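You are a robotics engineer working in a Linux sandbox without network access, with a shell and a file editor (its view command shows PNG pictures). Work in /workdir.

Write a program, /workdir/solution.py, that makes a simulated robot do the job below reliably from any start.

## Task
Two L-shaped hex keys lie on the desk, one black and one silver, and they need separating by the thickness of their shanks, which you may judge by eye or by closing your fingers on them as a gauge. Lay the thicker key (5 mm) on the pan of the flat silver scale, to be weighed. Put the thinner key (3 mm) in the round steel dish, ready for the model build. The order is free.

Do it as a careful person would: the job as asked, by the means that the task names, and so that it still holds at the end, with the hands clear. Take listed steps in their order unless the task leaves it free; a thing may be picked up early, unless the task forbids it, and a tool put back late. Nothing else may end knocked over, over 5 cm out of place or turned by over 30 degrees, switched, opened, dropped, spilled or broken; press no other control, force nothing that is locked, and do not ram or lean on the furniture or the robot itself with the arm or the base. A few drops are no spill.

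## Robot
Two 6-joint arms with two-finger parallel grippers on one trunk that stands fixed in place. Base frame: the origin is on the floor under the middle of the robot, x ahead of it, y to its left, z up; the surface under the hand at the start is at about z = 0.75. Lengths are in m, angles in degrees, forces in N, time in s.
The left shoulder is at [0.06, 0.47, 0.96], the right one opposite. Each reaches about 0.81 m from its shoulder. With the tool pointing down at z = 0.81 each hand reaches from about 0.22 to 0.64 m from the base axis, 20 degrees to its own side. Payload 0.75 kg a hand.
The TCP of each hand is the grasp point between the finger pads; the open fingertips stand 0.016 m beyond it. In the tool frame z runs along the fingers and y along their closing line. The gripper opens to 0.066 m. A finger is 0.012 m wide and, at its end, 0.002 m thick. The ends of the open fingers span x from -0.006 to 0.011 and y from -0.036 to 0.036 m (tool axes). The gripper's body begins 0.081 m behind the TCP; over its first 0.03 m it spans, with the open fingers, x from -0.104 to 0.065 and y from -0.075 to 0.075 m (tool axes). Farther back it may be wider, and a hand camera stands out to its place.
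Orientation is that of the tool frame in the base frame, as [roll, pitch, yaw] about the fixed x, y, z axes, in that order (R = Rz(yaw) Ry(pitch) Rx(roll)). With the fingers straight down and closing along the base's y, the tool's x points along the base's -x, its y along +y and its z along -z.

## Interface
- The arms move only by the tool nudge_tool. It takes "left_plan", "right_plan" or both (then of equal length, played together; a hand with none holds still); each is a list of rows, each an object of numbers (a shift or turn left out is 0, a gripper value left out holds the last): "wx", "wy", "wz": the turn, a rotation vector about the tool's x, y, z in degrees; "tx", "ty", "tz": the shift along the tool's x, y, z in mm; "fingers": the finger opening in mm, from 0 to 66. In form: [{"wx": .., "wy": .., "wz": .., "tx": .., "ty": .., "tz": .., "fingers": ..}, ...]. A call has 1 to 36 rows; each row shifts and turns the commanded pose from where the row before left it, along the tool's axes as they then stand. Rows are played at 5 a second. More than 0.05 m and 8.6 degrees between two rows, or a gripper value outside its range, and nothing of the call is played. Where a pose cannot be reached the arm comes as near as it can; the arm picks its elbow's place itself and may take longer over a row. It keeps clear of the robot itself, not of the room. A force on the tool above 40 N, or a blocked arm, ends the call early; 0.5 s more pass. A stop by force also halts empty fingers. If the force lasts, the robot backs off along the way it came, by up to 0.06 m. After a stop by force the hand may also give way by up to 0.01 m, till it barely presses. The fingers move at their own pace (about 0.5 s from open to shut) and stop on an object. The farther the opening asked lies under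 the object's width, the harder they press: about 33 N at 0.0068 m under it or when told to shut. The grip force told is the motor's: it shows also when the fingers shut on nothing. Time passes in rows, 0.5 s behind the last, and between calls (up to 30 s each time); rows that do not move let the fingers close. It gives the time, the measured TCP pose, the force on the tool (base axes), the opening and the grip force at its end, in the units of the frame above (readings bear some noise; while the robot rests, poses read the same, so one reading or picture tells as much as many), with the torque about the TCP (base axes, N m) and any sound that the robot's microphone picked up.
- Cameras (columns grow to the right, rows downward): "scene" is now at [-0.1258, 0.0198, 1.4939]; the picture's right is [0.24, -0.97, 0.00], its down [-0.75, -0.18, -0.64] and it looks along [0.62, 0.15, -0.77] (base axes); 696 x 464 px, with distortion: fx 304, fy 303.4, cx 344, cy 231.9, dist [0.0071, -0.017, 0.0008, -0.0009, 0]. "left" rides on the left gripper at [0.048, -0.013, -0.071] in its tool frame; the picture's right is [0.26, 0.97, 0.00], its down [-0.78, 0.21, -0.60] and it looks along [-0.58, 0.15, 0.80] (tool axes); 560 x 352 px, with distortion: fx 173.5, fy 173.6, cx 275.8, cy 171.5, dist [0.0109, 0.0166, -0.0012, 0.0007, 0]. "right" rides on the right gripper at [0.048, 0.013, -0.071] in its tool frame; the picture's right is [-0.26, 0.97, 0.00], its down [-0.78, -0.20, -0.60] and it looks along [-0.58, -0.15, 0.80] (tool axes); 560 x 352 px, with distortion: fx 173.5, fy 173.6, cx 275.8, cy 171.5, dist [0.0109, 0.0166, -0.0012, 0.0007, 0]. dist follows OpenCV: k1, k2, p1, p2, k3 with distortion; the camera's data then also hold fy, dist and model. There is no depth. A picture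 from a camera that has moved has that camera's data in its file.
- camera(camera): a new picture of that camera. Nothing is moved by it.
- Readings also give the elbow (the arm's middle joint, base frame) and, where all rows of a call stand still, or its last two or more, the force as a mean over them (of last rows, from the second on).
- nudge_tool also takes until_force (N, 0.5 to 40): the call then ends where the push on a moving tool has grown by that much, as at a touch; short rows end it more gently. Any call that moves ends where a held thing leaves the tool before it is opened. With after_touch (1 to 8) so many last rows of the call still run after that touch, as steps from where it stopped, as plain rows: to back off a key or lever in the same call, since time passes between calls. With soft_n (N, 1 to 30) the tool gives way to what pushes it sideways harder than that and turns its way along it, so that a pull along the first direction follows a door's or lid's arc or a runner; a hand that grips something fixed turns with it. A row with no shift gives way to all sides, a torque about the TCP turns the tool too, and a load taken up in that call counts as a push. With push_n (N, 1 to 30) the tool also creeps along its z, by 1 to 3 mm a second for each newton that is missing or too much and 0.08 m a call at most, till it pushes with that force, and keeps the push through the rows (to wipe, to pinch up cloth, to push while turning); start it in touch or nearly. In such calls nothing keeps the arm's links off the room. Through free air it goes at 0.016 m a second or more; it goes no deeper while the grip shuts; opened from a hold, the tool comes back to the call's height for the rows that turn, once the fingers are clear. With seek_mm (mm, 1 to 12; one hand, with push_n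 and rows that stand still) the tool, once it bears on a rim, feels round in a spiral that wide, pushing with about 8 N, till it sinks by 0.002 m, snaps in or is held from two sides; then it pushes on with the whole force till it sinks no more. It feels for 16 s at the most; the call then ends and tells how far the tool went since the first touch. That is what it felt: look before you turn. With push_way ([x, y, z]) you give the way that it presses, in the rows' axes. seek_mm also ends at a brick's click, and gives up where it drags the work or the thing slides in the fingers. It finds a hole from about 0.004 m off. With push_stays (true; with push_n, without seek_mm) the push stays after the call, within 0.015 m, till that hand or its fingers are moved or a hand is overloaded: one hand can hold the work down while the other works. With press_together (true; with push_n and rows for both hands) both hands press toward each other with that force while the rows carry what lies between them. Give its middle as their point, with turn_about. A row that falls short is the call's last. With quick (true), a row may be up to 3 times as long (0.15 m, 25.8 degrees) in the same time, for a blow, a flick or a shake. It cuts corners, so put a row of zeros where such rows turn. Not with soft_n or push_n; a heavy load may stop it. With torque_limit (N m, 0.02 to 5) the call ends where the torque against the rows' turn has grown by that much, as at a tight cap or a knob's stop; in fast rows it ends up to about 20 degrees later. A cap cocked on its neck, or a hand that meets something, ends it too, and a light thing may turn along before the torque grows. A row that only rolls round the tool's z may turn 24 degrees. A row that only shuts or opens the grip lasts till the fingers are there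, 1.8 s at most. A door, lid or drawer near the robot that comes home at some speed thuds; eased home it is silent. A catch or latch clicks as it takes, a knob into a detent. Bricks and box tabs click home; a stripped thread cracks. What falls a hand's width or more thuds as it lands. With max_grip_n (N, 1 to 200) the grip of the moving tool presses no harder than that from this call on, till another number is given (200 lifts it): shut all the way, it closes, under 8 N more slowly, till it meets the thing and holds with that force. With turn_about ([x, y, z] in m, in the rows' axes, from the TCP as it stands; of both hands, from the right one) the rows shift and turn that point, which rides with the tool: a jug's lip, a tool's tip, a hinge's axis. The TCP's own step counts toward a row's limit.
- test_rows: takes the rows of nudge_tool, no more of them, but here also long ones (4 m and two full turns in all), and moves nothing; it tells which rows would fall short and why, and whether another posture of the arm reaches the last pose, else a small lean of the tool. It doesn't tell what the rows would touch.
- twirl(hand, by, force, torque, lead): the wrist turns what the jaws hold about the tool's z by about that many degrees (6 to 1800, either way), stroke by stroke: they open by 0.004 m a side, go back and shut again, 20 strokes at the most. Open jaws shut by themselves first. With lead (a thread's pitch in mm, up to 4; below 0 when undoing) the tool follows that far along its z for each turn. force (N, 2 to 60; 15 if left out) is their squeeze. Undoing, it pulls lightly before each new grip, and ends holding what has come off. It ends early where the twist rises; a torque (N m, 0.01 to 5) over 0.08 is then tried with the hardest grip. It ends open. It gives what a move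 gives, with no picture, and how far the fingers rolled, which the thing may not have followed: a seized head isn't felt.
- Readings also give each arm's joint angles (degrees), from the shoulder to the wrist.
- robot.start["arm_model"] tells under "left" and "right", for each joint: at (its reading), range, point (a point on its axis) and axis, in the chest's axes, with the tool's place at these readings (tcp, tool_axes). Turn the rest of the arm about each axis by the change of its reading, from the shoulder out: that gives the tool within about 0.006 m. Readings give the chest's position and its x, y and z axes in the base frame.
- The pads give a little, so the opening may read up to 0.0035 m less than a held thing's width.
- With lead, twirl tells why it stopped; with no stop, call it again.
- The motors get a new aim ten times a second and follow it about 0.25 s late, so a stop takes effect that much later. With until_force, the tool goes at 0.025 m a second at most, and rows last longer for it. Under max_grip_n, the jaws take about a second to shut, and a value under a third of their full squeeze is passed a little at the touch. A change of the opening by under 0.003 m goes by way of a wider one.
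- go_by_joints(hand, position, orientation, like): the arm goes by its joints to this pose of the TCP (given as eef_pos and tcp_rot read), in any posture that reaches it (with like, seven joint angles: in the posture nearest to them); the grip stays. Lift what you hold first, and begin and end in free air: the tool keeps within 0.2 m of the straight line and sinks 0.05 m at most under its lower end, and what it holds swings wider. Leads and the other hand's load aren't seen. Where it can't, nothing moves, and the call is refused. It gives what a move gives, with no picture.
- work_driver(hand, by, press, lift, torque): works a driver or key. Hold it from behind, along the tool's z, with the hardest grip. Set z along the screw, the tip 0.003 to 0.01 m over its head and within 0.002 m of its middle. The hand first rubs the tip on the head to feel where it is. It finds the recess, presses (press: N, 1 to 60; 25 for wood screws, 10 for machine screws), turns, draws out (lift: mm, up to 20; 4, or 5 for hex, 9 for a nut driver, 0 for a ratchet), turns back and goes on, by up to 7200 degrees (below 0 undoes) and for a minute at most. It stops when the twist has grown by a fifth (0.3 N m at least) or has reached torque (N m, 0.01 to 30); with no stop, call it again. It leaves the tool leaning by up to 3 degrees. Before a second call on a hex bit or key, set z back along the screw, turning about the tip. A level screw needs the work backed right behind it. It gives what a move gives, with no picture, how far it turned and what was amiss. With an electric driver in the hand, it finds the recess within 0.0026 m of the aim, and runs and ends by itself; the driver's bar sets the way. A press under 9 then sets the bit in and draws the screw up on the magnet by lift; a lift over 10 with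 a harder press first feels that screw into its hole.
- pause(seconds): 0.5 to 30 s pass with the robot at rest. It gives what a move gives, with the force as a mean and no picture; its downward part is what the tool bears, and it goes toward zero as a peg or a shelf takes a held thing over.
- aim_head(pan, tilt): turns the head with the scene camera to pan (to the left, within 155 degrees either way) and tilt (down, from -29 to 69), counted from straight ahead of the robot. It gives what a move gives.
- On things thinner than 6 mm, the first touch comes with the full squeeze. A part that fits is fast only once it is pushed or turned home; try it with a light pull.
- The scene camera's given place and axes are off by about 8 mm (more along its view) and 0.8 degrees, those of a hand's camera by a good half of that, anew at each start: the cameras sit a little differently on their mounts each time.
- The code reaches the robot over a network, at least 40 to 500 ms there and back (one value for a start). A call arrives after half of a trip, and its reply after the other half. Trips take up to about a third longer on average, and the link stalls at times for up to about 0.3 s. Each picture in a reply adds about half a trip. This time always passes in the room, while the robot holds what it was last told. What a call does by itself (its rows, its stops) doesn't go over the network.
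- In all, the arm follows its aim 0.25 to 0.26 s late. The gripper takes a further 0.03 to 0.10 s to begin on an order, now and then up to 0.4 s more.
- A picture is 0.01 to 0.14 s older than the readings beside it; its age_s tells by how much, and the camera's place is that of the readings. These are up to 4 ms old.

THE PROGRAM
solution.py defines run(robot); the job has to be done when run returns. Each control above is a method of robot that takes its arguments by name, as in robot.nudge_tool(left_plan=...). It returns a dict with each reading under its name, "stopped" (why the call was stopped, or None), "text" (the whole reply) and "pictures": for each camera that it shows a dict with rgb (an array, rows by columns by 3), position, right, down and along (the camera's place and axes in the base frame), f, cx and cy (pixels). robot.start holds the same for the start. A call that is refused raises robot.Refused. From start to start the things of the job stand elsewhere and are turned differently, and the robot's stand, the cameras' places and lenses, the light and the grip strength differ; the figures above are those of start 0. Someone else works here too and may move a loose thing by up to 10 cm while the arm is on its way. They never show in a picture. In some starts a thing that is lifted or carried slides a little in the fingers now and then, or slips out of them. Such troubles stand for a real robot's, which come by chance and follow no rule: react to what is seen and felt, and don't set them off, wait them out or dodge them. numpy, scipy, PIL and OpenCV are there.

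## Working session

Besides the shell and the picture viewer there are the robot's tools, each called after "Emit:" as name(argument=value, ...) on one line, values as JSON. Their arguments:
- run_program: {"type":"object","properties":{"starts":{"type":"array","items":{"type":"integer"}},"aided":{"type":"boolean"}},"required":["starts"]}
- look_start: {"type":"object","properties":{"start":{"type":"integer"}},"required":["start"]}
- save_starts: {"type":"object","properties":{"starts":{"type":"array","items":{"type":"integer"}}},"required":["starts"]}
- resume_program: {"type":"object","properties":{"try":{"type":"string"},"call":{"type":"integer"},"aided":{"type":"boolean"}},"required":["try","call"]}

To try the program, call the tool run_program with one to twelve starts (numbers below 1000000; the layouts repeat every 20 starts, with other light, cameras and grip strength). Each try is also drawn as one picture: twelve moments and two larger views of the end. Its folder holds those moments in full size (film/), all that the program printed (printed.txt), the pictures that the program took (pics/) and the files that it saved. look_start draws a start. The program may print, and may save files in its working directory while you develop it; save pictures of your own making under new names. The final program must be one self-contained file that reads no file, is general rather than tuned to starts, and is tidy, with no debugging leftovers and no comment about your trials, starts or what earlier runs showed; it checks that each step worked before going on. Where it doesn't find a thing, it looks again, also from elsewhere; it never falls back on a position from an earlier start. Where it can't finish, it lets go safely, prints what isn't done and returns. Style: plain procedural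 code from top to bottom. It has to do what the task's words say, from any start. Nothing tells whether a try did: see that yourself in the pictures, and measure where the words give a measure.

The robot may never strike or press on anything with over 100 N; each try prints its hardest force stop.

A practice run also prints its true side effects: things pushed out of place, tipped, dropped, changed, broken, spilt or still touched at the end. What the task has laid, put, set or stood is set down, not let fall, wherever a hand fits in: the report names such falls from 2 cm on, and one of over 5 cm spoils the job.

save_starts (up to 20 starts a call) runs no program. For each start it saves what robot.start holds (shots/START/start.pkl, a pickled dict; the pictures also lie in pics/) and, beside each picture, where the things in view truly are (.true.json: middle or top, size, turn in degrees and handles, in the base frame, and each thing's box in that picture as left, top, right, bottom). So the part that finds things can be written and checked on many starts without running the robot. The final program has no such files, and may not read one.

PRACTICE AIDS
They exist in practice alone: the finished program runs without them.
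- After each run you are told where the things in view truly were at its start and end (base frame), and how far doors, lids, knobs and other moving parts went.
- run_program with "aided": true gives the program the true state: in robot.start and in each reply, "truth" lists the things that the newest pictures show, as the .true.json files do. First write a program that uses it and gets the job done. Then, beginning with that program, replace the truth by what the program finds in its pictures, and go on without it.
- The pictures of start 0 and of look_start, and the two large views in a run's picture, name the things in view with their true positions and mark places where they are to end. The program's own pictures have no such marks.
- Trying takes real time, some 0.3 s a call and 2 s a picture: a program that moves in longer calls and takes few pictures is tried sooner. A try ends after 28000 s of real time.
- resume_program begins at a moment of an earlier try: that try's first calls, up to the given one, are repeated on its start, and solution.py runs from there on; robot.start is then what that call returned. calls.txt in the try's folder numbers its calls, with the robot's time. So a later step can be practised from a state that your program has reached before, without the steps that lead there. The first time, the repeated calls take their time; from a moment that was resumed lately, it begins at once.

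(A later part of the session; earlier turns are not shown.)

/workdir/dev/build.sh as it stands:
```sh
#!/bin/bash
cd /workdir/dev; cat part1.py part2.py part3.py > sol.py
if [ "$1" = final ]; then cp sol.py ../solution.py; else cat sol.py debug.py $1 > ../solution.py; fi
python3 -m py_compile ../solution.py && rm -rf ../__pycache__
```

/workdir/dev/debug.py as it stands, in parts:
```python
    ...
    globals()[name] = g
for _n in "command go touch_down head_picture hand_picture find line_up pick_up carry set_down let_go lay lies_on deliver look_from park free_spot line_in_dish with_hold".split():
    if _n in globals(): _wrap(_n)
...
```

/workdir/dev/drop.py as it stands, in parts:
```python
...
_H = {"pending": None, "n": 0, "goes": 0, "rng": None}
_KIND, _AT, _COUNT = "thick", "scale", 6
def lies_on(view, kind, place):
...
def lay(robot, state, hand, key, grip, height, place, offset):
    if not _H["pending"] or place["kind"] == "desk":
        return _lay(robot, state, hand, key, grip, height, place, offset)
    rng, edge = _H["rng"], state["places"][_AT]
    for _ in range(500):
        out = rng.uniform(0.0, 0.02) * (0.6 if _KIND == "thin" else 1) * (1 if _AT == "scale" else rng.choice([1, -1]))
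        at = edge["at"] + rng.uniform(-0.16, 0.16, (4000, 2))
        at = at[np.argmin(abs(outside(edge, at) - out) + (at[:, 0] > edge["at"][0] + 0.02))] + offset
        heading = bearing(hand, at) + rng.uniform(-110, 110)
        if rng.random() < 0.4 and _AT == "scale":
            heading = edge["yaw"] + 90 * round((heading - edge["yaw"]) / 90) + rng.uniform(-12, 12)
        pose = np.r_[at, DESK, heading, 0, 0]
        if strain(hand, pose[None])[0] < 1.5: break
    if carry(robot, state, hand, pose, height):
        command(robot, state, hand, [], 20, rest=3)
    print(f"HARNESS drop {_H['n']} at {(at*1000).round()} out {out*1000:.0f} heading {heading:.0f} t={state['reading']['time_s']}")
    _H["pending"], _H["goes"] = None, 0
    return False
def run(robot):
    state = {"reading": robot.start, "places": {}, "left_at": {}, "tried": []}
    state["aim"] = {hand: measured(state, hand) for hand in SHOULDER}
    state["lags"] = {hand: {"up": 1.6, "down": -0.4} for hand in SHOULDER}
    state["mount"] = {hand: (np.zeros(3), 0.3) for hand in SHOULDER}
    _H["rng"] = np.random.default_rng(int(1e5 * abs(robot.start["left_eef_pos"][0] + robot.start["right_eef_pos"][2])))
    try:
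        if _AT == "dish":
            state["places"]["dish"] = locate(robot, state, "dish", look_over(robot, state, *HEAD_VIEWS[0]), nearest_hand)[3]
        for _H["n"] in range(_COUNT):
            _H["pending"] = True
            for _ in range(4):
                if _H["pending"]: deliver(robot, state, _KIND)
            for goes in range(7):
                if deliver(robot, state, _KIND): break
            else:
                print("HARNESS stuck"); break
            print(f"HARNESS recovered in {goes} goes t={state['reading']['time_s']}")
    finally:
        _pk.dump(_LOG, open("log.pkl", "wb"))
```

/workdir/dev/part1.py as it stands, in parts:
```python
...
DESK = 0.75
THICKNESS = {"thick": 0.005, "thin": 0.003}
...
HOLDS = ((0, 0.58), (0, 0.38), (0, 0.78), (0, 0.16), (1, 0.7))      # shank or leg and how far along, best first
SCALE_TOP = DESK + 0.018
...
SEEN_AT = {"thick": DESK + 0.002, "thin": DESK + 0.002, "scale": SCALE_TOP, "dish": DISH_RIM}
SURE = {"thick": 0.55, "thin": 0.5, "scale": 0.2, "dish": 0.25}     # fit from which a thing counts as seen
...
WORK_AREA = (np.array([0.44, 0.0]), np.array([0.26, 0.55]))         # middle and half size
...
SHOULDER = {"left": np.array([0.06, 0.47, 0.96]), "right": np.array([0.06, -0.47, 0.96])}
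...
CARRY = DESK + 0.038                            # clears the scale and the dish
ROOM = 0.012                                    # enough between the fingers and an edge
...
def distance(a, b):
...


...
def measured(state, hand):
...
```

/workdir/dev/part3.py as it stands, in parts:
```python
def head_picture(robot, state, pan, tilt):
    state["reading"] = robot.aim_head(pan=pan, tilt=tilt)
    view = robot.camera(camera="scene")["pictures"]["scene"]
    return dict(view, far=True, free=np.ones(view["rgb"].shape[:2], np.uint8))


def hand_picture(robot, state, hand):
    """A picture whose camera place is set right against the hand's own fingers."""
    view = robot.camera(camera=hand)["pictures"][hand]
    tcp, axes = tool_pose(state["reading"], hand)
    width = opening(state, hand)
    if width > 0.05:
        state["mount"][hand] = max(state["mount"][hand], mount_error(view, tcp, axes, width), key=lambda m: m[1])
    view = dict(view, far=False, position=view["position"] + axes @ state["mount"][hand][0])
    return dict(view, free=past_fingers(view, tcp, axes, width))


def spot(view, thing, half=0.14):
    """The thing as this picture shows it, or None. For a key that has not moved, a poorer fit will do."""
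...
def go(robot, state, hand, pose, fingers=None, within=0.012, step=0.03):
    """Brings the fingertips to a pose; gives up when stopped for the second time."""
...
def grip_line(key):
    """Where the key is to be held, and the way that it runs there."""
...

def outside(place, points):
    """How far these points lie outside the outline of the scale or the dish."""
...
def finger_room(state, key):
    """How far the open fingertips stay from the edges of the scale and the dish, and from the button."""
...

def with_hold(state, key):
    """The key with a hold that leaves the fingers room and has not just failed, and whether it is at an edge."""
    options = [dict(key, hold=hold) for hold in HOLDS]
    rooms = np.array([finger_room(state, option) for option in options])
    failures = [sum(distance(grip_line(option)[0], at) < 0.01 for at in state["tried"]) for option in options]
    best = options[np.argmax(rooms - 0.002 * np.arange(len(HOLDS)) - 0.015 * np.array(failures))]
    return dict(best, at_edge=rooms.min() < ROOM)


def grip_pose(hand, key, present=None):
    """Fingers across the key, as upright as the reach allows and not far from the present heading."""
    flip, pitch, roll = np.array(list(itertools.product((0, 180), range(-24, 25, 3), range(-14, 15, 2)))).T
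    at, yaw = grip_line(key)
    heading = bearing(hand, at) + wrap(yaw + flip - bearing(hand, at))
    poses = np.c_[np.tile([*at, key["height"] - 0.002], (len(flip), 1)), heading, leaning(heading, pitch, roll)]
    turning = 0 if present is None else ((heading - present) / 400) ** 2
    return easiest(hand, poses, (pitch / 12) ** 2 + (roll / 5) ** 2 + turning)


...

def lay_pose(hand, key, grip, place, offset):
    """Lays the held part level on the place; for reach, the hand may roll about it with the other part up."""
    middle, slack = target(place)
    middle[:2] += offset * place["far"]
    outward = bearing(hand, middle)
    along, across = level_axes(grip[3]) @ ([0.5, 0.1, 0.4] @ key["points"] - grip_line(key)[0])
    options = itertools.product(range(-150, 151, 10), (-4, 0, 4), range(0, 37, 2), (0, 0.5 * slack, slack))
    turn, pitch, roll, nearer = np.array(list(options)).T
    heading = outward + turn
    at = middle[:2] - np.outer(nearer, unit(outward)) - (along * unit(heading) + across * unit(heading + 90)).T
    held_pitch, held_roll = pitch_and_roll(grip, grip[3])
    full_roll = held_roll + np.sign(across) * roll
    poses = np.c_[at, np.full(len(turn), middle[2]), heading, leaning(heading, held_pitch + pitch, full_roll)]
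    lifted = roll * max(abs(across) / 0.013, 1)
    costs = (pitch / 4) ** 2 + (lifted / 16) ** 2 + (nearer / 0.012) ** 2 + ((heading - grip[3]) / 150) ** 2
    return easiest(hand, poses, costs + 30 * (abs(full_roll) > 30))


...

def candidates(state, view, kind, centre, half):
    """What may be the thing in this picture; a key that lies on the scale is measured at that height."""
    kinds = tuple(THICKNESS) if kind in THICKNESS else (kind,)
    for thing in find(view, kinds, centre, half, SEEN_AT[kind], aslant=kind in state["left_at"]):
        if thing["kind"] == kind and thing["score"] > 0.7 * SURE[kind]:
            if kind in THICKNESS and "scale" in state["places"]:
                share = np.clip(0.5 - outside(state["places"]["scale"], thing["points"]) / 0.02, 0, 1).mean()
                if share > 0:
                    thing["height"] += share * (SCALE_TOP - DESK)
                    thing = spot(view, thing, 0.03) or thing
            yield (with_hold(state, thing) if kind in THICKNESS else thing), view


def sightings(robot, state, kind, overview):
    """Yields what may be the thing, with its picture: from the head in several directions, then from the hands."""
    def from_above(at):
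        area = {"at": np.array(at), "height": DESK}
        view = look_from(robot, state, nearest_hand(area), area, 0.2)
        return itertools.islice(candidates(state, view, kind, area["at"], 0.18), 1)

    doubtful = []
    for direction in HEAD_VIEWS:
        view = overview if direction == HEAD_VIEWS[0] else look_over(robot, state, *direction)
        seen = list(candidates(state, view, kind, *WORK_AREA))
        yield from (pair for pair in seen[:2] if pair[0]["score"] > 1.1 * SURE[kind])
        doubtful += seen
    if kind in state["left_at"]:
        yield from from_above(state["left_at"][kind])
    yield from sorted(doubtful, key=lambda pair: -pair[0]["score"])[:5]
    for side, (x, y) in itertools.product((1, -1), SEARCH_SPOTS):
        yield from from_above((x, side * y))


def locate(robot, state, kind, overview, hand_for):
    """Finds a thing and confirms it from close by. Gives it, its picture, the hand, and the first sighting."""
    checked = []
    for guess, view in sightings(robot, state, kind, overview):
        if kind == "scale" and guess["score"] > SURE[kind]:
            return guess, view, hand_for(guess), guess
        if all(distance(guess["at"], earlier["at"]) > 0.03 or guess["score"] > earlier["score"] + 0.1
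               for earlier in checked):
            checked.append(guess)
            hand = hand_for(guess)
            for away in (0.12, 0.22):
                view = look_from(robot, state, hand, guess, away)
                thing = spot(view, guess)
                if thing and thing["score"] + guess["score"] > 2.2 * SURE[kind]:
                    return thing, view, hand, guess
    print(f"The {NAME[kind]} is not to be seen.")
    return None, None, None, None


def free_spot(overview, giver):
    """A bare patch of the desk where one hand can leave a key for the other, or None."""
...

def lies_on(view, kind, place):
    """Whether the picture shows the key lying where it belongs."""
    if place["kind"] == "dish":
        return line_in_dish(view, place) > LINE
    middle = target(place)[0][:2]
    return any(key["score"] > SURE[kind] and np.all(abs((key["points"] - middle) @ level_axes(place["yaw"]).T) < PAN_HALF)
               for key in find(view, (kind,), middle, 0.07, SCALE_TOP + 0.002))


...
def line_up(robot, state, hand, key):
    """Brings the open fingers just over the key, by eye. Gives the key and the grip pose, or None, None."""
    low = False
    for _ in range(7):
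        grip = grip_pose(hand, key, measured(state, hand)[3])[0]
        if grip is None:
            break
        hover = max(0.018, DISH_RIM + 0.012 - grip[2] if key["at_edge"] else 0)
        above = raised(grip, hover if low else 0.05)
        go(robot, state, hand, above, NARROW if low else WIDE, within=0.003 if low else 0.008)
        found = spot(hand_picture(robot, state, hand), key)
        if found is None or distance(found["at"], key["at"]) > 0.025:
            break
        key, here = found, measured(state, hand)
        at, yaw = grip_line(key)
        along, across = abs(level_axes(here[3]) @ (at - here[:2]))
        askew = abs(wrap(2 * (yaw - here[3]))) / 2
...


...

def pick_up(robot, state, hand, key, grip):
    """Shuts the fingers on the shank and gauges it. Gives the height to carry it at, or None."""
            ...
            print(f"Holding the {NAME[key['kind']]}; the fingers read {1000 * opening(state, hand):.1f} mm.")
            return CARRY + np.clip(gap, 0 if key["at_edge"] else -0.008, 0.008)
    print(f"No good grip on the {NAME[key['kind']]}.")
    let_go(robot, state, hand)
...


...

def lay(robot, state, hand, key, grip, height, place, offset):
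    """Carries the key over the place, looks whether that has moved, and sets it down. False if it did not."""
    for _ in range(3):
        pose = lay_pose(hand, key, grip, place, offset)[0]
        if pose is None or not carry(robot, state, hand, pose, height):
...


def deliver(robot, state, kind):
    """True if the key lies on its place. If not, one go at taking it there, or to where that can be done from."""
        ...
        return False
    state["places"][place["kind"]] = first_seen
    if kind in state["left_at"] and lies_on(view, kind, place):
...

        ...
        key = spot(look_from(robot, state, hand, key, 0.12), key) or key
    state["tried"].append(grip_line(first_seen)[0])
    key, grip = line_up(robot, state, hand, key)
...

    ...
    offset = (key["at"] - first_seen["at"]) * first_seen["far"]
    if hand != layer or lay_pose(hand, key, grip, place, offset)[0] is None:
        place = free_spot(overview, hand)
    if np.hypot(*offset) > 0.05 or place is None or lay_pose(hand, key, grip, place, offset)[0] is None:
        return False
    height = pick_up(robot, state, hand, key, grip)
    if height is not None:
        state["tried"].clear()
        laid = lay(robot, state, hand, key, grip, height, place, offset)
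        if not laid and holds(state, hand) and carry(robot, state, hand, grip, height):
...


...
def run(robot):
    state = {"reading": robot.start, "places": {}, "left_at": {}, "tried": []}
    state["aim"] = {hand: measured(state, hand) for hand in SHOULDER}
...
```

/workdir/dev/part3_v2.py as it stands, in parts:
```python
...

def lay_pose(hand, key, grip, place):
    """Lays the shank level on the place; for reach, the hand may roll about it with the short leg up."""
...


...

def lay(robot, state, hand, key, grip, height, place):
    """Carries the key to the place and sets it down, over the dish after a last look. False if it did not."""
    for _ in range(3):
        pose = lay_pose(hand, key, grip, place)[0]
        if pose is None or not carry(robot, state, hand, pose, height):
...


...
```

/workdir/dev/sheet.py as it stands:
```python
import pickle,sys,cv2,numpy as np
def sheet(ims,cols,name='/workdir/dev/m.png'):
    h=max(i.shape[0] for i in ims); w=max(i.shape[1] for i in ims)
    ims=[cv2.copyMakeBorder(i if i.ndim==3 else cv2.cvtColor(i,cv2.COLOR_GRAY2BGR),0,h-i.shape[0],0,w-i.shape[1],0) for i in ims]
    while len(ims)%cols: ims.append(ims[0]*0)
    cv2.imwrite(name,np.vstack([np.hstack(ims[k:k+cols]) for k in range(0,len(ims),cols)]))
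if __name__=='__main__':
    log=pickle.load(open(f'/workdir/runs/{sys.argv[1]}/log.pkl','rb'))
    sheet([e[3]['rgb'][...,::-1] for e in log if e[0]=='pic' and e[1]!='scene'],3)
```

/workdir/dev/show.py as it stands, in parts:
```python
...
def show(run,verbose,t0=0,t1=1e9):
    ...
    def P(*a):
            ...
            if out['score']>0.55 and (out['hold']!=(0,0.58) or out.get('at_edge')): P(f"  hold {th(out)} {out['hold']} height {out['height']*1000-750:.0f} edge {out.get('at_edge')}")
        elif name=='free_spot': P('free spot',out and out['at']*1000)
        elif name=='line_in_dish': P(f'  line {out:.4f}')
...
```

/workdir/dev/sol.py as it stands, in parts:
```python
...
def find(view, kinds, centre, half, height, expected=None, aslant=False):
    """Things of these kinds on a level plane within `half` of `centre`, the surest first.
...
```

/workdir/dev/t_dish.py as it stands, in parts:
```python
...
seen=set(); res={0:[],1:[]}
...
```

View /workdir/dev/m.png

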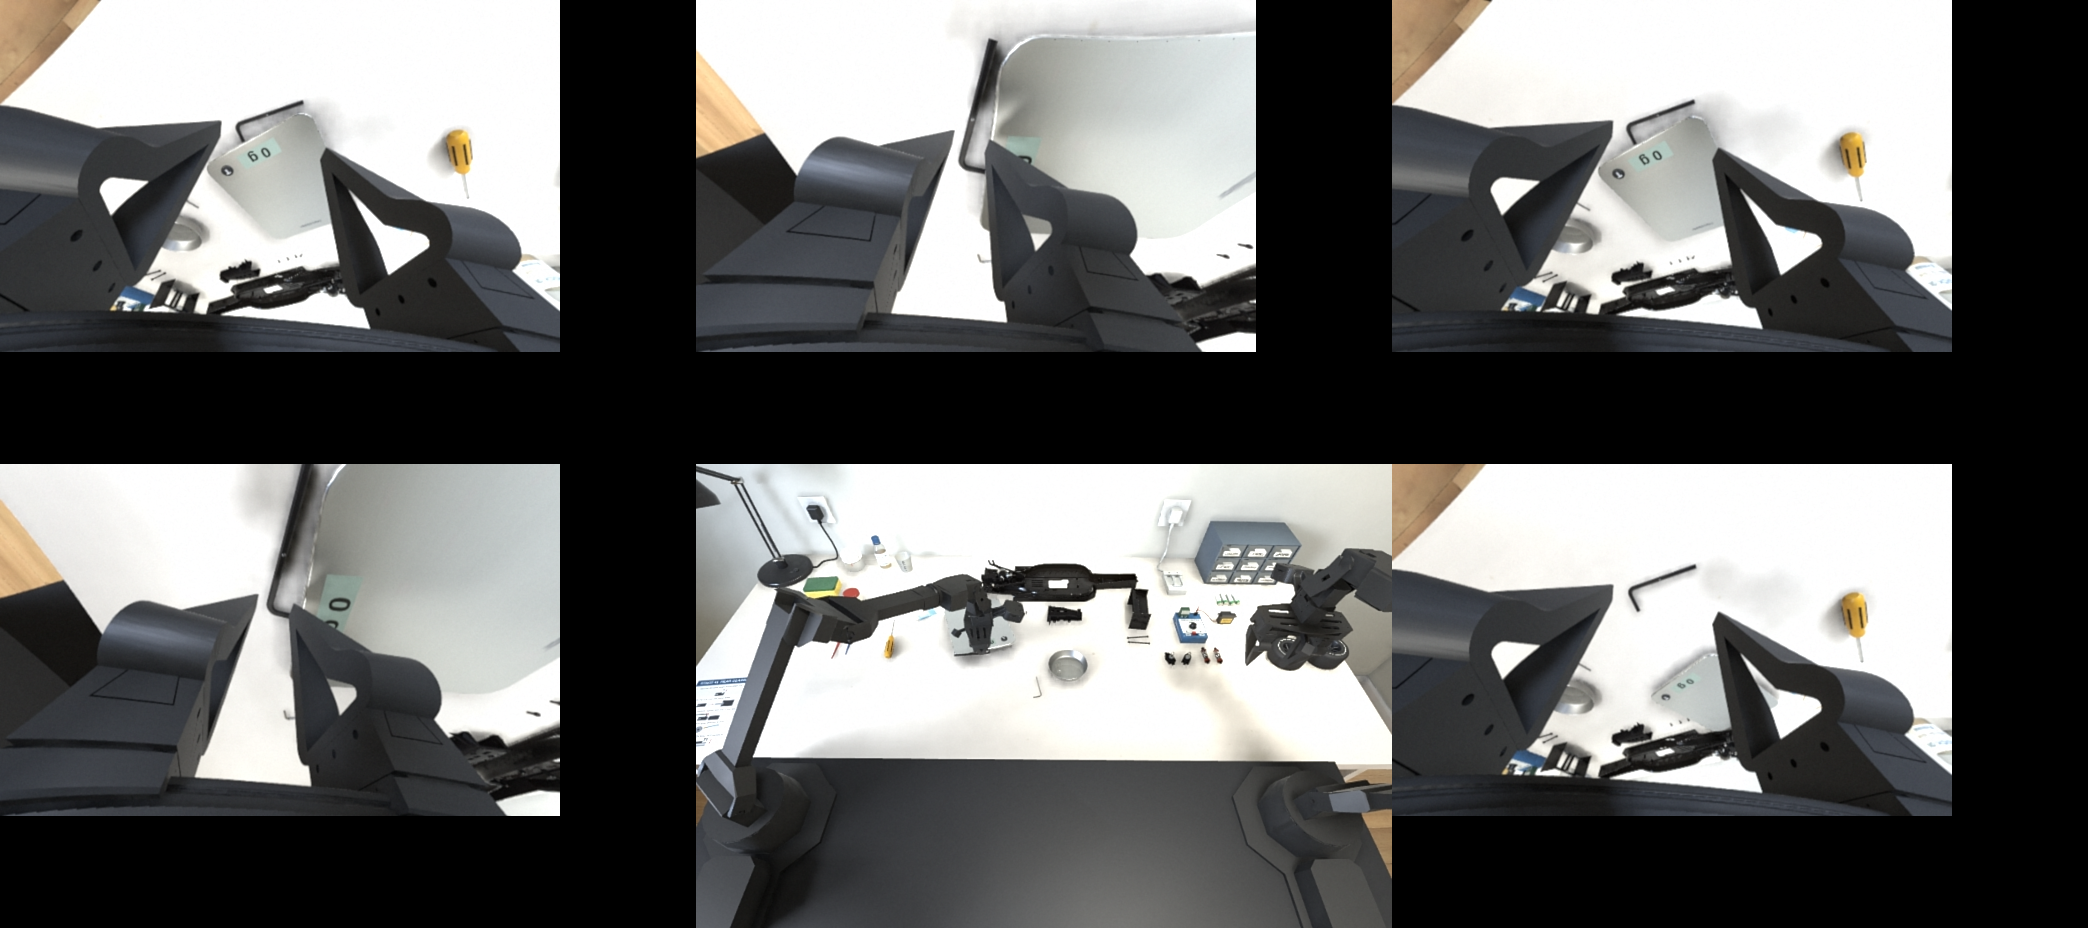

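```bash
cd /workdir/dev; python3 show.py 012_start65 1 - 175 400 | grep -v "lies_on head | $\|scale 0" | cut -c1-150; echo; python3 show.py 012_start70 1 - 783 890 | grep -v "lies_on head | $\|scale 0" | cut -c1-150;  python3 show.py 012_start70 1 - 288 310 | grep -v "lies_on head | $\|scale 0" | cut -c1-150
```

```text
deliver thick False t=175.8
  pic22 deliver head | thin 0.70 (458,-239) -13 ; thick 0.61 (503,172) -148
  pic22 deliver head | thick 0.65 (499,171) -148 ; thin 0.14 (531,191) 29
  hold thick 0.65 (499,171) -148 (0, 0.16) height 7 edge True
  pic23 deliver left [488.9 179.8 871.  -33.7] | thick 0.59 (510,139) -151 ; thin 0.37 (485,91) 117
  pic24 line_up left [534.3 153.8 801.1  28.8] | thick 0.35 (507,142) -153 ; thick 0.16 (545,162) -151
deliver thick False t=190.0
  pic25 deliver head | thin 0.71 (459,-239) -14 ; thick 0.61 (504,172) -148
  pic25 deliver head | thick 0.65 (499,171) -148 ; thin 0.14 (530,190) 34
  hold thick 0.65 (499,171) -148 (0, 0.58) height 7 edge True
  pic26 deliver left [490.6 179.3 879.6 -33.6] | thick 0.54 (511,139) -151 ; thin 0.30 (485,89) 114
  pic27 deliver left [481.4 184.1 971.6 -33.9] | thick 0.51 (515,136) -152 ; thick 0.25 (488,54) -90
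  pic28 deliver head | thin 0.74 (465,-239) -14 ; thick 0.57 (508,174) -149
  pic28 deliver head | thick 0.60 (503,173) -149
  hold thick 0.60 (503,173) -149 (0, 0.78) height 9 edge True
  pic29 deliver head | thin 0.72 (452,-240) -14 ; thick 0.45 (499,169) -147
  pic29 deliver head | thick 0.50 (496,169) -147 ; thin 0.10 (526,187) 25
  pic30 deliver left [449.9 134.6 949.6 -40.6] | thick 0.61 (515,132) -151 ; thin 0.46 (490,84) 119
  pic30 deliver left [449.9 134.6 949.6 -40.6] | thick 0.64 (509,133) -151 ; thick 0.16 (542,152) -150
  hold thick 0.64 (509,133) -151 (0, 0.58) height 17 edge True
  pic31 deliver left [492.8 145.7 888.5 -36.9] | thick 0.59 (508,139) -151 ; thick 0.25 (482,74) -83
  pic32 line_up left [500.1 138.1 808.1  28.7] | thick 0.52 (507,139) -151
  pic33 line_up left [501.5 137.1 781.7  29.3] | thick 0.51 (506,140) -151 ; thick 0.17 (630,267) -164
  touch 3.5: 770.6/8 768.9/9 768.8/12 768.7/15 F [-18.3, 15.1, 11.0] pose [502.  135.5 768.7  29.3   0.1   0. ]
 pick_up left False t=238.9 w=12.9
deliver thick False t=238.9
  pic34 deliver head | thin 0.73 (459,-239) -13 ; thick 0.57 (504,173) -148
  pic34 deliver head | thick 0.61 (500,172) -148
  hold thick 0.61 (500,172) -148 (0, 0.58) height 7 edge True
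  pic35 deliver left [494.  182.8 875.4 -33.5] | thick 0.55 (510,139) -152 ; thin 0.30 (485,88) 114
  pic36 deliver left [480.9 188.6 974.1 -33.8] | thick 0.54 (515,135) -151 ; thick 0.26 (489,54) -92
  pic37 deliver head | thin 0.67 (464,-239) -14 ; thick 0.60 (508,174) -148
  pic37 deliver head | thick 0.64 (502,172) -148 ; thin 0.14 (534,192) 27
  hold thick 0.64 (502,172) -148 (0, 0.58) height 9 edge True
  pic38 deliver head | thin 0.71 (453,-240) -14 ; thick 0.48 (500,170) -148
  pic38 deliver head | thick 0.53 (497,170) -148 ; thin 0.20 (530,190) -151
  pic39 deliver left [447.4 133.9 945.3 -40.5] | thick 0.60 (514,132) -151 ; thin 0.47 (490,84) 121
  pic39 deliver left [447.4 133.9 945.3 -40.5] | thick 0.62 (509,134) -151
  hold thick 0.62 (509,134) -151 (0, 0.38) height 17 edge True
  pic40 deliver left [492.8 145.7 883.5 -36.6] | thick 0.60 (508,139) -151 ; thick 0.24 (483,60) -90
  pic41 line_up left [512.3 144.8 809.8  28.7] | thick 0.54 (507,139) -151
  pic42 line_up left [516.2 142.9 784.8  29. ] | thick 0.47 (508,141) -152
deliver thick False t=270.6
  pic43 deliver head | thin 0.70 (459,-239) -14 ; thick 0.60 (504,172) -147
  pic43 deliver head | thick 0.63 (499,171) -148 ; thin 0.21 (530,190) -150
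  hold thick 0.63 (499,171) -148 (0, 0.58) height 7 edge True
  pic44 deliver left [488.6 183.7 875.7 -33.6] | thick 0.57 (511,139) -151 ; thin 0.35 (486,90) 118
  pic45 deliver left [482.3 184.2 972.1 -33.9] | thick 0.52 (515,135) -151 ; thin 0.28 (489,87) 112
  pic46 deliver head | thin 0.69 (464,-239) -13 ; thick 0.58 (507,174) -148
  pic46 deliver head | thick 0.61 (501,172) -149 ; thin 0.22 (533,191) -149
  hold thick 0.61 (501,172) -149 (0, 0.58) height 9 edge True
  pic47 deliver head | thin 0.69 (453,-240) -13 ; thin 0.50 (667,-519) 90
  pic47 deliver head | thick 0.53 (496,170) -148 ; thin 0.20 (527,188) -150
  pic48 deliver left [448.8 132.5 948.7 -40.3] | thick 0.60 (514,131) -151 ; thin 0.51 (491,82) 119
  pic48 deliver left [448.8 132.5 948.7 -40.3] | thick 0.62 (510,133) -151
  hold thick 0.62 (510,133) -151 (0, 0.16) height 17 edge True
  pic49 deliver left [496.1 142.5 886.3 -36.6] | thick 0.60 (508,139) -151 ; thick 0.24 (482,79) -91
  pic50 line_up left [531.  153.3 815.4  28.8] | thick 0.37 (503,137) -150 ; thick 0.14 (542,158) -155
deliver thick False t=300.8
  pic51 deliver head | thin 0.71 (458,-239) -13 ; thick 0.60 (503,172) -148
  pic51 deliver head | thick 0.64 (500,171) -148
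  hold thick 0.64 (500,171) -148 (0, 0.58) height 6 edge True
  pic52 deliver left [490.9 181.7 878.4 -33.4] | thick 0.55 (511,139) -152 ; thin 0.33 (486,89) 114
  pic53 deliver left [481.6 187.8 980.4 -33.9] | thick 0.53 (515,135) -152 ; thick 0.26 (489,55) -90
  pic54 deliver head | thin 0.64 (464,-239) -13 ; thick 0.60 (508,174) -149
  pic54 deliver head | thick 0.63 (502,172) -149
  hold thick 0.63 (502,172) -149 (0, 0.58) height 8 edge True
  pic55 deliver head | thin 0.71 (453,-240) -14 ; thin 0.47 (239,338) -156
  pic55 deliver head | thick 0.50 (496,169) -148
  pic56 deliver left [449.4 131.2 946.  -40.6] | thick 0.61 (515,132) -151 ; thin 0.47 (490,84) 119
  pic56 deliver left [449.4 131.2 946.  -40.6] | thick 0.63 (509,133) -151 ; thick 0.17 (541,150) -154
  hold thick 0.63 (509,133) -151 (0, 0.58) height 17 edge True
  pic57 deliver left [494.3 142.3 884.2 -37. ] | thick 0.62 (507,139) -151 ; thick 0.24 (481,74) -85
  pic58 line_up left [502.4 135.1 818.3  29.1] | thick 0.52 (508,139) -151 ; thick 0.14 (545,159) -151
  pic59 line_up left [502.9 134.2 783.1  29.3] | thick 0.45 (507,140) -151 ; thick 0.20 (635,269) -164
deliver thick False t=333.6
  pic60 deliver head | thin 0.69 (458,-239) -15 ; thick 0.57 (503,172) -149
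  pic60 deliver head | thick 0.61 (500,171) -149 ; thin 0.21 (530,190) -149
  hold thick 0.61 (500,171) -149 (0, 0.58) height 7 edge True
  pic61 deliver left [489.5 180.6 874.2 -33.8] | thick 0.59 (511,139) -152 ; thin 0.35 (486,91) 118
  pic62 deliver left [479.7 184.  977.2 -33.8] | thick 0.50 (515,135) -152 ; thin 0.26 (488,88) 113
  pic63 deliver head | thin 0.73 (464,-239) -14 ; thick 0.58 (507,174) -149
  pic63 deliver head | thick 0.61 (502,172) -150 ; thin 0.22 (533,191) -151
  hold thick 0.61 (502,172) -150 (0, 0.58) height 9 edge True
  pic64 deliver head | thin 0.70 (452,-240) -14 ; thick 0.49 (499,170) -148
  pic64 deliver head | thick 0.55 (496,170) -148
  pic65 deliver left [449.5 131.7 946.9 -40.6] | thick 0.61 (515,131) -151 ; thin 0.46 (490,83) 119
  pic65 deliver left [449.5 131.7 946.9 -40.6] | thick 0.63 (510,133) -151
  hold thick 0.63 (510,133) -151 (0, 0.78) height 17 edge True
  pic66 deliver left [494.2 144.5 883.3 -36.8] | thick 0.58 (508,139) -151 ; thick 0.25 (482,78) -90
  pic67 line_up left [489.9 128.4 818.2  28.9] | thick 0.49 (505,136) -151 ; thick 0.18 (482,89) -89
  pic68 line_up left [483.4 125.  781.3  29.4] | thick 0.43 (504,137) -152 ; thick 0.34 (608,260) -169
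deliver thick False t=369.2

  carry z 35 37 37 37 40 False w=0.0
deliver thick False t=783.0
  pic131 lies_on head | thick 0.31 (439,-308) -49
  pic131 deliver head | thin 0.65 (268,-289) 128 ; thick 0.54 (184,448) -134
  pic131 deliver head | thick 0.54 (391,-259) 140 ; thick 0.25 (418,-287) 140
  pic132 deliver head | thin 0.72 (268,-294) 129 ; thick 0.58 (181,446) -134
  pic133 deliver head | thin 0.71 (268,-285) 128 ; thin 0.50 (388,-246) 139
  pic133 deliver head | thick 0.50 (388,-181) 46
  pic134 deliver right [ 345.3 -182.5  942.7   44.3] | thick 0.60 (344,-174) 44 ; thick 0.40 (408,-330) -55
  pic135 deliver right [ 338.9 -183.7  869.5   45.8] | thick 0.57 (354,-182) 44 ; thick 0.42 (419,-125) -144
  pic136 deliver right [ 329.7 -191.7  972.3   45.7] | thick 0.68 (343,-172) 45 ; thick 0.27 (370,-149) 36
  pic137 line_up right [ 350.7 -167.2  800.1   44.8] | thick 0.52 (361,-188) 40 ; thick 0.37 (369,-281) -56
  pic138 line_up right [ 367.8 -180.4  799.7   40.3] | thick 0.61 (361,-183) 43 ; thick 0.45 (431,-124) -144
  pic139 line_up right [ 367.8 -178.5  768.4   42.3] | thick 0.41 (397,-158) 43 ; thick 0.37 (365,-186) 39
deliver thick False t=806.7
  pic140 lies_on head | thick 0.32 (434,-305) 141
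  pic140 deliver head | thin 0.69 (268,-290) 128 ; thick 0.57 (184,448) -134
  pic140 deliver head | thick 0.52 (390,-257) 139 ; thin 0.24 (414,-284) 143
  pic140 deliver head | thick 0.51 (384,-190) 51
  pic141 deliver head | thin 0.73 (268,-294) 129 ; thick 0.58 (181,446) -133
  pic141 deliver head | thick 0.47 (389,-195) 52
  pic142 deliver head | thin 0.69 (268,-285) 128 ; thick 0.48 (187,452) -133
  pic142 deliver head | thick 0.51 (388,-183) 50
  pic143 deliver right [ 347.1 -183.6  947.7   44.7] | thick 0.58 (344,-173) 45 ; thin 0.44 (414,-336) -55
  hold thick 0.58 (344,-173) 45 (0, 0.38) height 2 edge False
  pic144 deliver right [ 339.7 -180.4  872.8   45.8] | thick 0.57 (354,-182) 44 ; thick 0.34 (345,-250) 131
  pic145 deliver right [ 329.8 -188.5  972.3   45.8] | thick 0.69 (342,-173) 45
  pic146 line_up right [ 338.8 -177.7  805.2   44.3] | thick 0.49 (363,-189) 41 ; thick 0.39 (354,-259) 128
deliver thick False t=827.7
  pic147 lies_on head | thick 0.31 (443,-311) -47
  pic147 deliver head | thin 0.70 (268,-289) 128 ; thick 0.56 (184,448) -134
  pic147 deliver head | thick 0.52 (390,-191) 52 ; thin 0.17 (367,-219) 51
  pic148 deliver head | thin 0.74 (267,-294) 129 ; thick 0.57 (180,446) -134
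  pic148 deliver head | thick 0.48 (390,-194) 52
  pic149 deliver head | thin 0.70 (268,-286) 128 ; thick 0.50 (186,450) -133
  pic149 deliver head | thick 0.52 (391,-256) 140
  pic149 deliver head | thick 0.50 (388,-184) 52
  pic150 deliver right [ 346.8 -181.4  951.    44.5] | thick 0.61 (344,-173) 44 ; thick 0.45 (406,-327) -54
  hold thick 0.61 (344,-173) 44 (0, 0.78) height 2 edge False
  pic151 deliver right [ 339.2 -179.4  878.1   45.7] | thick 0.57 (353,-182) 42 ; thick 0.30 (378,-157) 44
  pic152 deliver right [ 329.1 -188.5  973.8   45.9] | thick 0.69 (342,-173) 45
  pic153 line_up right [ 359.4 -155.6  798.4   45.7] | thick 0.53 (359,-188) 41 ; thick 0.45 (424,-130) -143
  pic154 line_up right [ 378.7 -169.6  800.4   41.3] | thick 0.54 (361,-180) 44 ; thick 0.45 (426,-124) -145
  pic155 line_up right [ 381.3 -163.4  768.3   43.1] | thick 0.32 (419,-134) 38 ; thick 0.24 (360,-178) 49
deliver thick False t=851.4
  pic156 lies_on head | thick 0.27 (432,-303) -39
  pic156 deliver head | thin 0.72 (268,-289) 128 ; thick 0.55 (183,448) -134
  pic156 deliver head | thick 0.47 (383,-190) 52 ; thick 0.18 (408,-164) -135
  pic157 deliver head | thin 0.72 (267,-294) 129 ; thick 0.57 (180,446) -135
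  pic157 deliver head | thick 0.49 (391,-263) 140
  pic158 deliver head | thin 0.70 (268,-285) 128 ; thick 0.52 (396,-254) 139
  pic158 deliver head | thick 0.56 (390,-253) 139 ; thick 0.26 (417,-282) 141
  hold thick 0.56 (390,-253) 139 (0, 0.58) height 16 edge True
  pic158 deliver head | thick 0.53 (450,-116) -137
  pic158 deliver head | thick 0.50 (388,-183) 50
  pic159 deliver right [ 346.  -181.7  951.7   44.5] | thick 0.60 (343,-173) 45 ; thin 0.43 (403,-120) -135
  hold thick 0.60 (343,-173) 45 (0, 0.16) height 2 edge False
  pic160 deliver right [ 338.7 -181.   877.1   45.8] | thick 0.55 (353,-181) 44 ; thick 0.31 (347,-253) 130
  pic161 deliver right [ 329.1 -189.6  974.7   46.1] | thick 0.70 (342,-173) 45 ; thick 0.29 (369,-149) 36
  pic162 line_up right [ 323.  -193.6  800.7   44.9] | thick 0.48 (370,-190) 42 ; thick 0.46 (358,-262) 127
deliver thick False t=872.4
  pic163 deliver head | thin 0.68 (269,-290) 129 ; thick 0.56 (183,448) -133
  pic163 deliver head | thick 0.50 (386,-187) 52
  pic164 deliver head | thin 0.73 (267,-294) 128 ; thick 0.56 (180,446) -134
  pic164 deliver head | thick 0.48 (394,-266) 139
  pic165 deliver head | thin 0.69 (268,-285) 128 ; thick 0.49 (399,-256) 135
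  pic165 deliver head | thick 0.51 (389,-252) 135
  pic165 deliver head | thick 0.51 (388,-185) 52
  pic166 deliver right [ 349.7 -182.2  950.    44.7] | thick 0.61 (343,-172) 45 ; thick 0.47 (405,-325) -48
  hold thick 0.61 (343,-172) 45 (1, 0.7) height 2 edge False
  pic167 deliver right [ 339.4 -178.8  876.4   45.9] | thick 0.57 (353,-182) 42 ; thick 0.31 (345,-249) 130
deliver thick False t=288.1
  pic38 deliver head | thin 0.70 (268,-289) 128 ; thick 0.61 (392,-136) -31
  pic38 deliver head | thick 0.67 (385,-134) -30
  hold thick 0.67 (385,-134) -30 (0, 0.58) height 14 edge True
  pic39 deliver right [ 374.  -148.7  876.4   45.7] | thick 0.53 (349,-124) -40 ; thin 0.25 (379,-147) -33
  pic40 deliver right [ 367.9 -154.8  974.8   45.8] | thick 0.51 (336,-115) -40
  pic41 deliver head | thin 0.71 (267,-294) 129 ; thick 0.60 (392,-140) -29
  pic41 deliver head | thick 0.64 (384,-139) -30
  hold thick 0.64 (384,-139) -30 (0, 0.38) height 14 edge True
  pic42 deliver head | thin 0.70 (267,-285) 128 ; thick 0.61 (393,-133) -31
  pic42 deliver head | thick 0.64 (385,-131) -31
  hold thick 0.64 (385,-131) -31 (0, 0.58) height 14 edge True
  pic43 deliver right [ 337.  -176.8  942.    46.3] | thick 0.54 (353,-125) -38 ; thick 0.44 (403,-326) -55
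```

```bash
cd /workdir/dev; cat > crop.py <<'EOF'
import sys,pickle,cv2,numpy as np
from sheet import sheet
ims=[]
for spec in sys.argv[1:]:
    run,idx=spec.split(':')
    log=pickle.load(open(f'/workdir/runs/{run}/log.pkl','rb'))
    pics=[e[3] for e in log if e[0]=='out' and e[1] in('head_picture','hand_picture')]
    for i in idx.split(','):
        im=pics[int(i)]['rgb'][...,::-1]
        im=cv2.resize(im[120:296,230:510],None,fx=2,fy=2,interpolation=cv2.INTER_CUBIC) if pics[int(i)]['far'] else im
        ims.append(np.ascontiguousarray(im[:260,100:460] if not pics[int(i)]['far'] else im[40:300,100:460]))
sheet(ims,4)
EOF
python3 crop.py 012_start65:22,23,31,33 012_start70:38,39,40,43,131,135,137,139
```

```text
(no output)
```

View /workdir/dev/m.png

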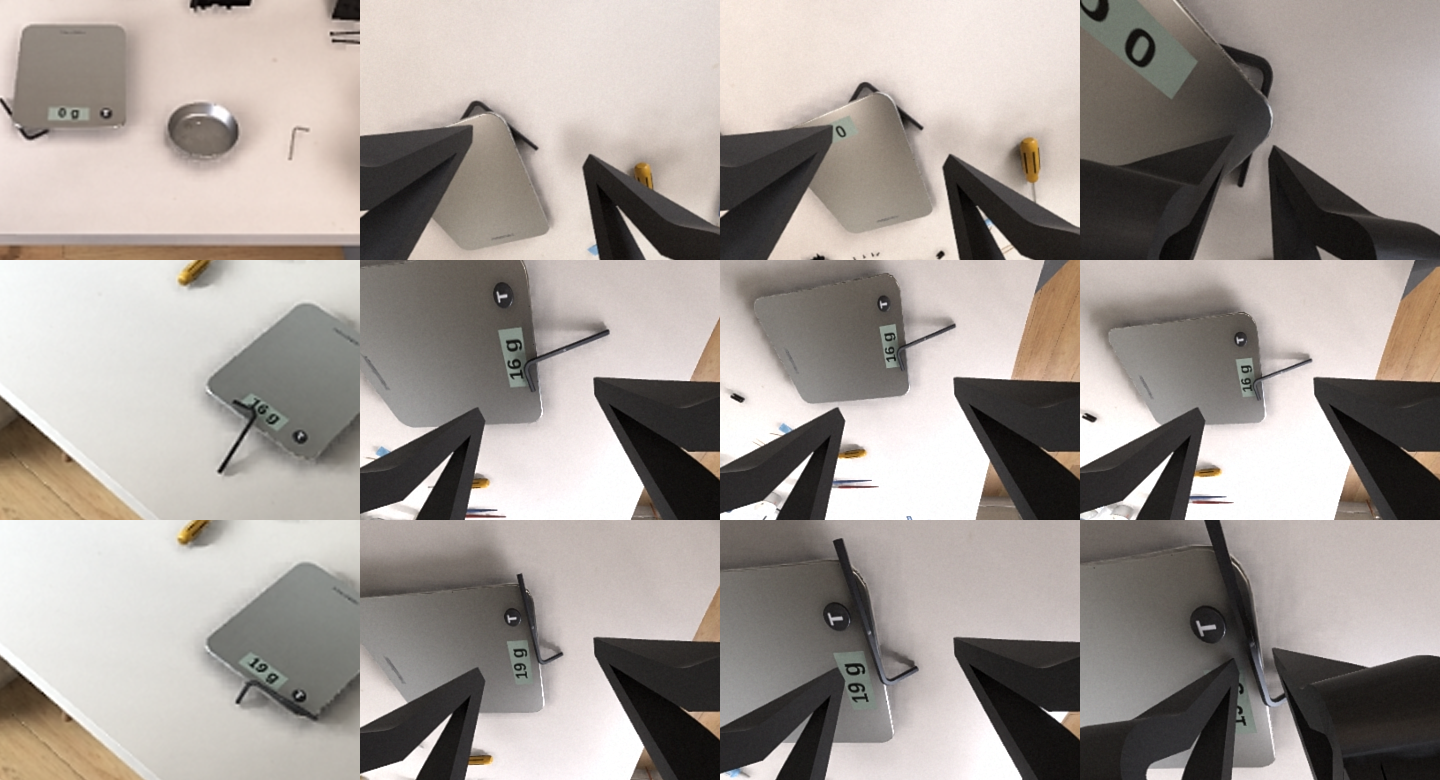

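```bash
cd /workdir/dev; python3 - <<'EOF'
def rep(s, a, b, new):
    i=s.index(a); j=s.index(b, i) if b else len(s)
    return s[:i]+new+s[j:]
def sub(s,a,b):
    assert s.count(a)==1,(a,s.count(a))
    return s.replace(a,b)
s=open('part3.py').read()
s=rep(s,"def head_picture(","def hand_picture(",'''def head_picture(robot, state, pan, tilt):
    """A picture whose camera place is shifted so that it agrees with what the hands have seen."""
    state["reading"] = robot.aim_head(pan=pan, tilt=tilt)
    view = robot.camera(camera="scene")["pictures"]["scene"]
    position = view["position"] + np.r_[state["head_offset"], 0]
    return dict(view, far=True, position=position, free=np.ones(view["rgb"].shape[:2], np.uint8))


''')
s=rep(s,"def with_hold(","def grip_pose(",'''def with_hold(state, key):
    """The key with a hold that is in reach, leaves the fingers room and has not just failed."""
    options = [dict(key, hold=hold) for hold in HOLDS]
    rooms = np.array([finger_room(state, option) for option in options])
    doubts = [sum(distance(grip_line(option)[0], at) < 0.01 for at in state["tried"])
              + 5 * all(grip_pose(hand, option)[0] is None for hand in SHOULDER) for option in options]
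    best = options[np.argmax(rooms - 0.002 * np.arange(len(HOLDS)) - 0.015 * np.array(doubts))]
    return dict(best, at_edge=rooms.min() < ROOM)


''')
s=rep(s,"def candidates(","def sightings(",'''def candidates(state, view, kind, centre, half):
    """What may be the thing in this picture, the likeliest first."""
    left_at = state["left_at"].get(kind)
    kinds = tuple(THICKNESS) if kind in THICKNESS else (kind,)
    things = []
    for thing in find(view, kinds, centre, half, SEEN_AT[kind], aslant=left_at is not None):
        if thing["kind"] != kind or thing["score"] < 0.7 * SURE[kind]:
            continue
        if kind in THICKNESS:
            if "scale" in state["places"]:      # a key that lies on it is measured again at that height
                share = np.clip(0.5 - outside(state["places"]["scale"], thing["points"]) / 0.02, 0, 1).mean()
                thing["height"] += share * (SCALE_TOP - DESK)
                thing = share and spot(view, thing, 0.03) or thing
            thing = with_hold(state, thing)
        if left_at is not None:
            thing["score"] += 0.2 * np.exp(-(distance(thing["at"], left_at) / 0.07) ** 2)
        things.append(thing)
    return [(thing, view) for thing in sorted(things, key=lambda t: -t["score"])]


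''')
s=sub(s,'return itertools.islice(candidates(state, view, kind, area["at"], 0.18), 1)','return candidates(state, view, kind, area["at"], 0.18)[:1]')
s=sub(s,'seen = list(candidates(state, view, kind, *WORK_AREA))','seen = candidates(state, view, kind, *WORK_AREA)')
s=sub(s,'''        found = spot(hand_picture(robot, state, hand), key)
        if found is None or distance(found["at"], key["at"]) > 0.025:
            break
        key, here = found, measured(state, hand)
''','''        found = spot(hand_picture(robot, state, hand), key, 0.022)
        if found is None and not (key["aslant"] and key["at_edge"]):    # an edge may hide part of a fallen key
            break
        key, here = found or key, measured(state, hand)
''')
s=sub(s,'''DISH_RIM + 0.012 - grip[2] if key["at_edge"] else 0)''','''DISH_RIM + 0.012 - grip[2] if key["at_edge"] or key["aslant"] else 0)''')
s=sub(s,'''def pick_up(''','''def draw_out(robot, state, hand, key):
    """Slides a key on the desk away from the scale or the dish, since it may reach under their overhang."""
    pose = measured(state, hand)
    for place in state["places"].values():
        beside = pose[2] < DESK + 0.01 and outside(place, pose[None, :2])[0] > -0.005
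        if beside and outside(place, np.vstack([key["points"], key["at"]])).min() < 0.01:
            away = 0.045 * (key["at"] - place["at"]) / distance(key["at"], place["at"])
            go(robot, state, hand, pose + [*away, 0.002, 0, 0, 0], step=0.01)


def pick_up(''')
s=sub(s,''' mm.")
            return CARRY''',''' mm.")
            draw_out(robot, state, hand, key)
            return CARRY''')
s=sub(s,'''    if hand != layer or lay_pose(hand, key, grip, place, offset)[0] is None:
        place = free_spot(overview, hand)
    if np.hypot(*offset) > 0.05 or place is None or lay_pose(hand, key, grip, place, offset)[0] is None:
        return False
''','''    if np.hypot(*offset) > 0.05:
        return False
    state["head_offset"] = state["head_offset"] + offset
    state["places"] = {name: shifted(seen, offset) for name, seen in state["places"].items()}
    place = shifted(place, offset)
    if hand != layer or lay_pose(hand, key, grip, place)[0] is None:
        place = shifted(free_spot(overview, hand), offset)
    if place is None or lay_pose(hand, key, grip, place)[0] is None:
        return False
''')
s=sub(s,'''def deliver(''','''def shifted(place, offset):
    return place and dict(place, at=place["at"] + offset * place["far"])


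def deliver(''')
s=sub(s,"laid = lay(robot, state, hand, key, grip, height, place, offset)","laid = lay(robot, state, hand, key, grip, height, place)")
s=sub(s,"def lay(robot, state, hand, key, grip, height, place, offset):","def lay(robot, state, hand, key, grip, height, place):")
s=sub(s,"        pose = lay_pose(hand, key, grip, place, offset)[0]","        pose = lay_pose(hand, key, grip, place)[0]")
s=sub(s,"def lay_pose(hand, key, grip, place, offset):","def lay_pose(hand, key, grip, place):")
s=sub(s,'''    middle[:2] += offset * place["far"]\n''','')
s=sub(s,'''"left_at": {}, "tried": []}''','''"left_at": {}, "tried": [], "head_offset": np.zeros(2)}''')
s=sub(s,'''    state["tried"].append(grip_line(first_seen)[0])''','''    state["tried"].append(grip_line(key)[0])''')
s=sub(s,'''            if kind == "scale" and''' if False else '''        if kind == "scale" and guess["score"] > SURE[kind]:''','''        if kind == "scale" and guess["score"] > SURE[kind]:''')
s=sub(s,'''    state["places"][place["kind"]] = first_seen''','''    state["places"][place["kind"]] = first_seen''')
open('part3.py','w').write(s)
s=open('drop.py').read()
s=s.replace(", place, offset)",", place)").replace(" + offset\n","\n").replace('"tried": []}','"tried": [], "head_offset": np.zeros(2)}')
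s=s.replace('''    _H["pending"], _H["goes"] = None, 0''','''    _H["pending"], _H["goes"] = None, 0''')
s=s.replace("for _ in range(4):","for _ in range(6):")
open('drop.py','w').write(s)
s=open('debug.py').read()
s=s.replace("line_in_dish with_hold","line_in_dish with_hold draw_out")
open('debug.py','w').write(s)
s=open('show.py').read()
s=s.replace("        elif name=='free_spot'","        elif name=='draw_out': P('  drawn to',s['meas'][args[0]]*K)\n        elif name=='free_spot'")
open('show.py','w').write(s)
EOF
sed -e 's/"thick", "scale", 6/"thin", "dish", 5/' -e 's/0.0, 0.02)/0.0, 0.03)/' drop.py > drop_thin.py; sed -e 's/"thick", "scale", 6/"thick", "dish", 4/' -e 's/0.0, 0.02)/0.0, 0.035)/' drop.py > drop_thickdish.py; ./build.sh drop.py; sed -n '/^def deliver/,/^def put_away/p' part3.py
```

```text
def deliver(robot, state, kind):
    """True if the key lies on its place. If not, one go at taking it there, or to where that can be done from."""
    overview = look_over(robot, state, *HEAD_VIEWS[0])
    place, view, layer, first_seen = locate(robot, state, PLACE[kind], overview, nearest_hand)
    if place is None:
        return False
    state["places"][place["kind"]] = first_seen
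    if kind in state["left_at"] and lies_on(view, kind, place):
        return True

    key, _, hand, first_seen = locate(robot, state, kind, overview, lambda seen: picking_hand(seen, layer))
    if key is None:
        return False
    if place["kind"] == "dish" and outside(place, key["points"]).max() < 0:
        return True
    if hand == layer and picking_hand(key, layer) != layer:
        hand = other(layer)
        key = spot(look_from(robot, state, hand, key, 0.12), key) or key
    state["tried"].append(grip_line(key)[0])
    key, grip = line_up(robot, state, hand, key)
    if key is None:
        return False

    # Head and hand place the key a little differently; the same then holds for a place that the head saw.
    offset = (key["at"] - first_seen["at"]) * first_seen["far"]
    if np.hypot(*offset) > 0.05:
        return False
    state["head_offset"] = state["head_offset"] + offset
    state["places"] = {name: shifted(seen, offset) for name, seen in state["places"].items()}
    place = shifted(place, offset)
    if hand != layer or lay_pose(hand, key, grip, place)[0] is None:
        place = shifted(free_spot(overview, hand), offset)
    if place is None or lay_pose(hand, key, grip, place)[0] is None:
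        return False
    height = pick_up(robot, state, hand, key, grip)
    if height is not None:
        state["tried"].clear()
        laid = lay(robot, state, hand, key, grip, height, place)
        if not laid and holds(state, hand) and carry(robot, state, hand, grip, height):
            put_away(robot, state, hand)
        state["left_at"][kind] = measured(state, hand)[:2]
    return False


def put_away(robot, state, hand):
```

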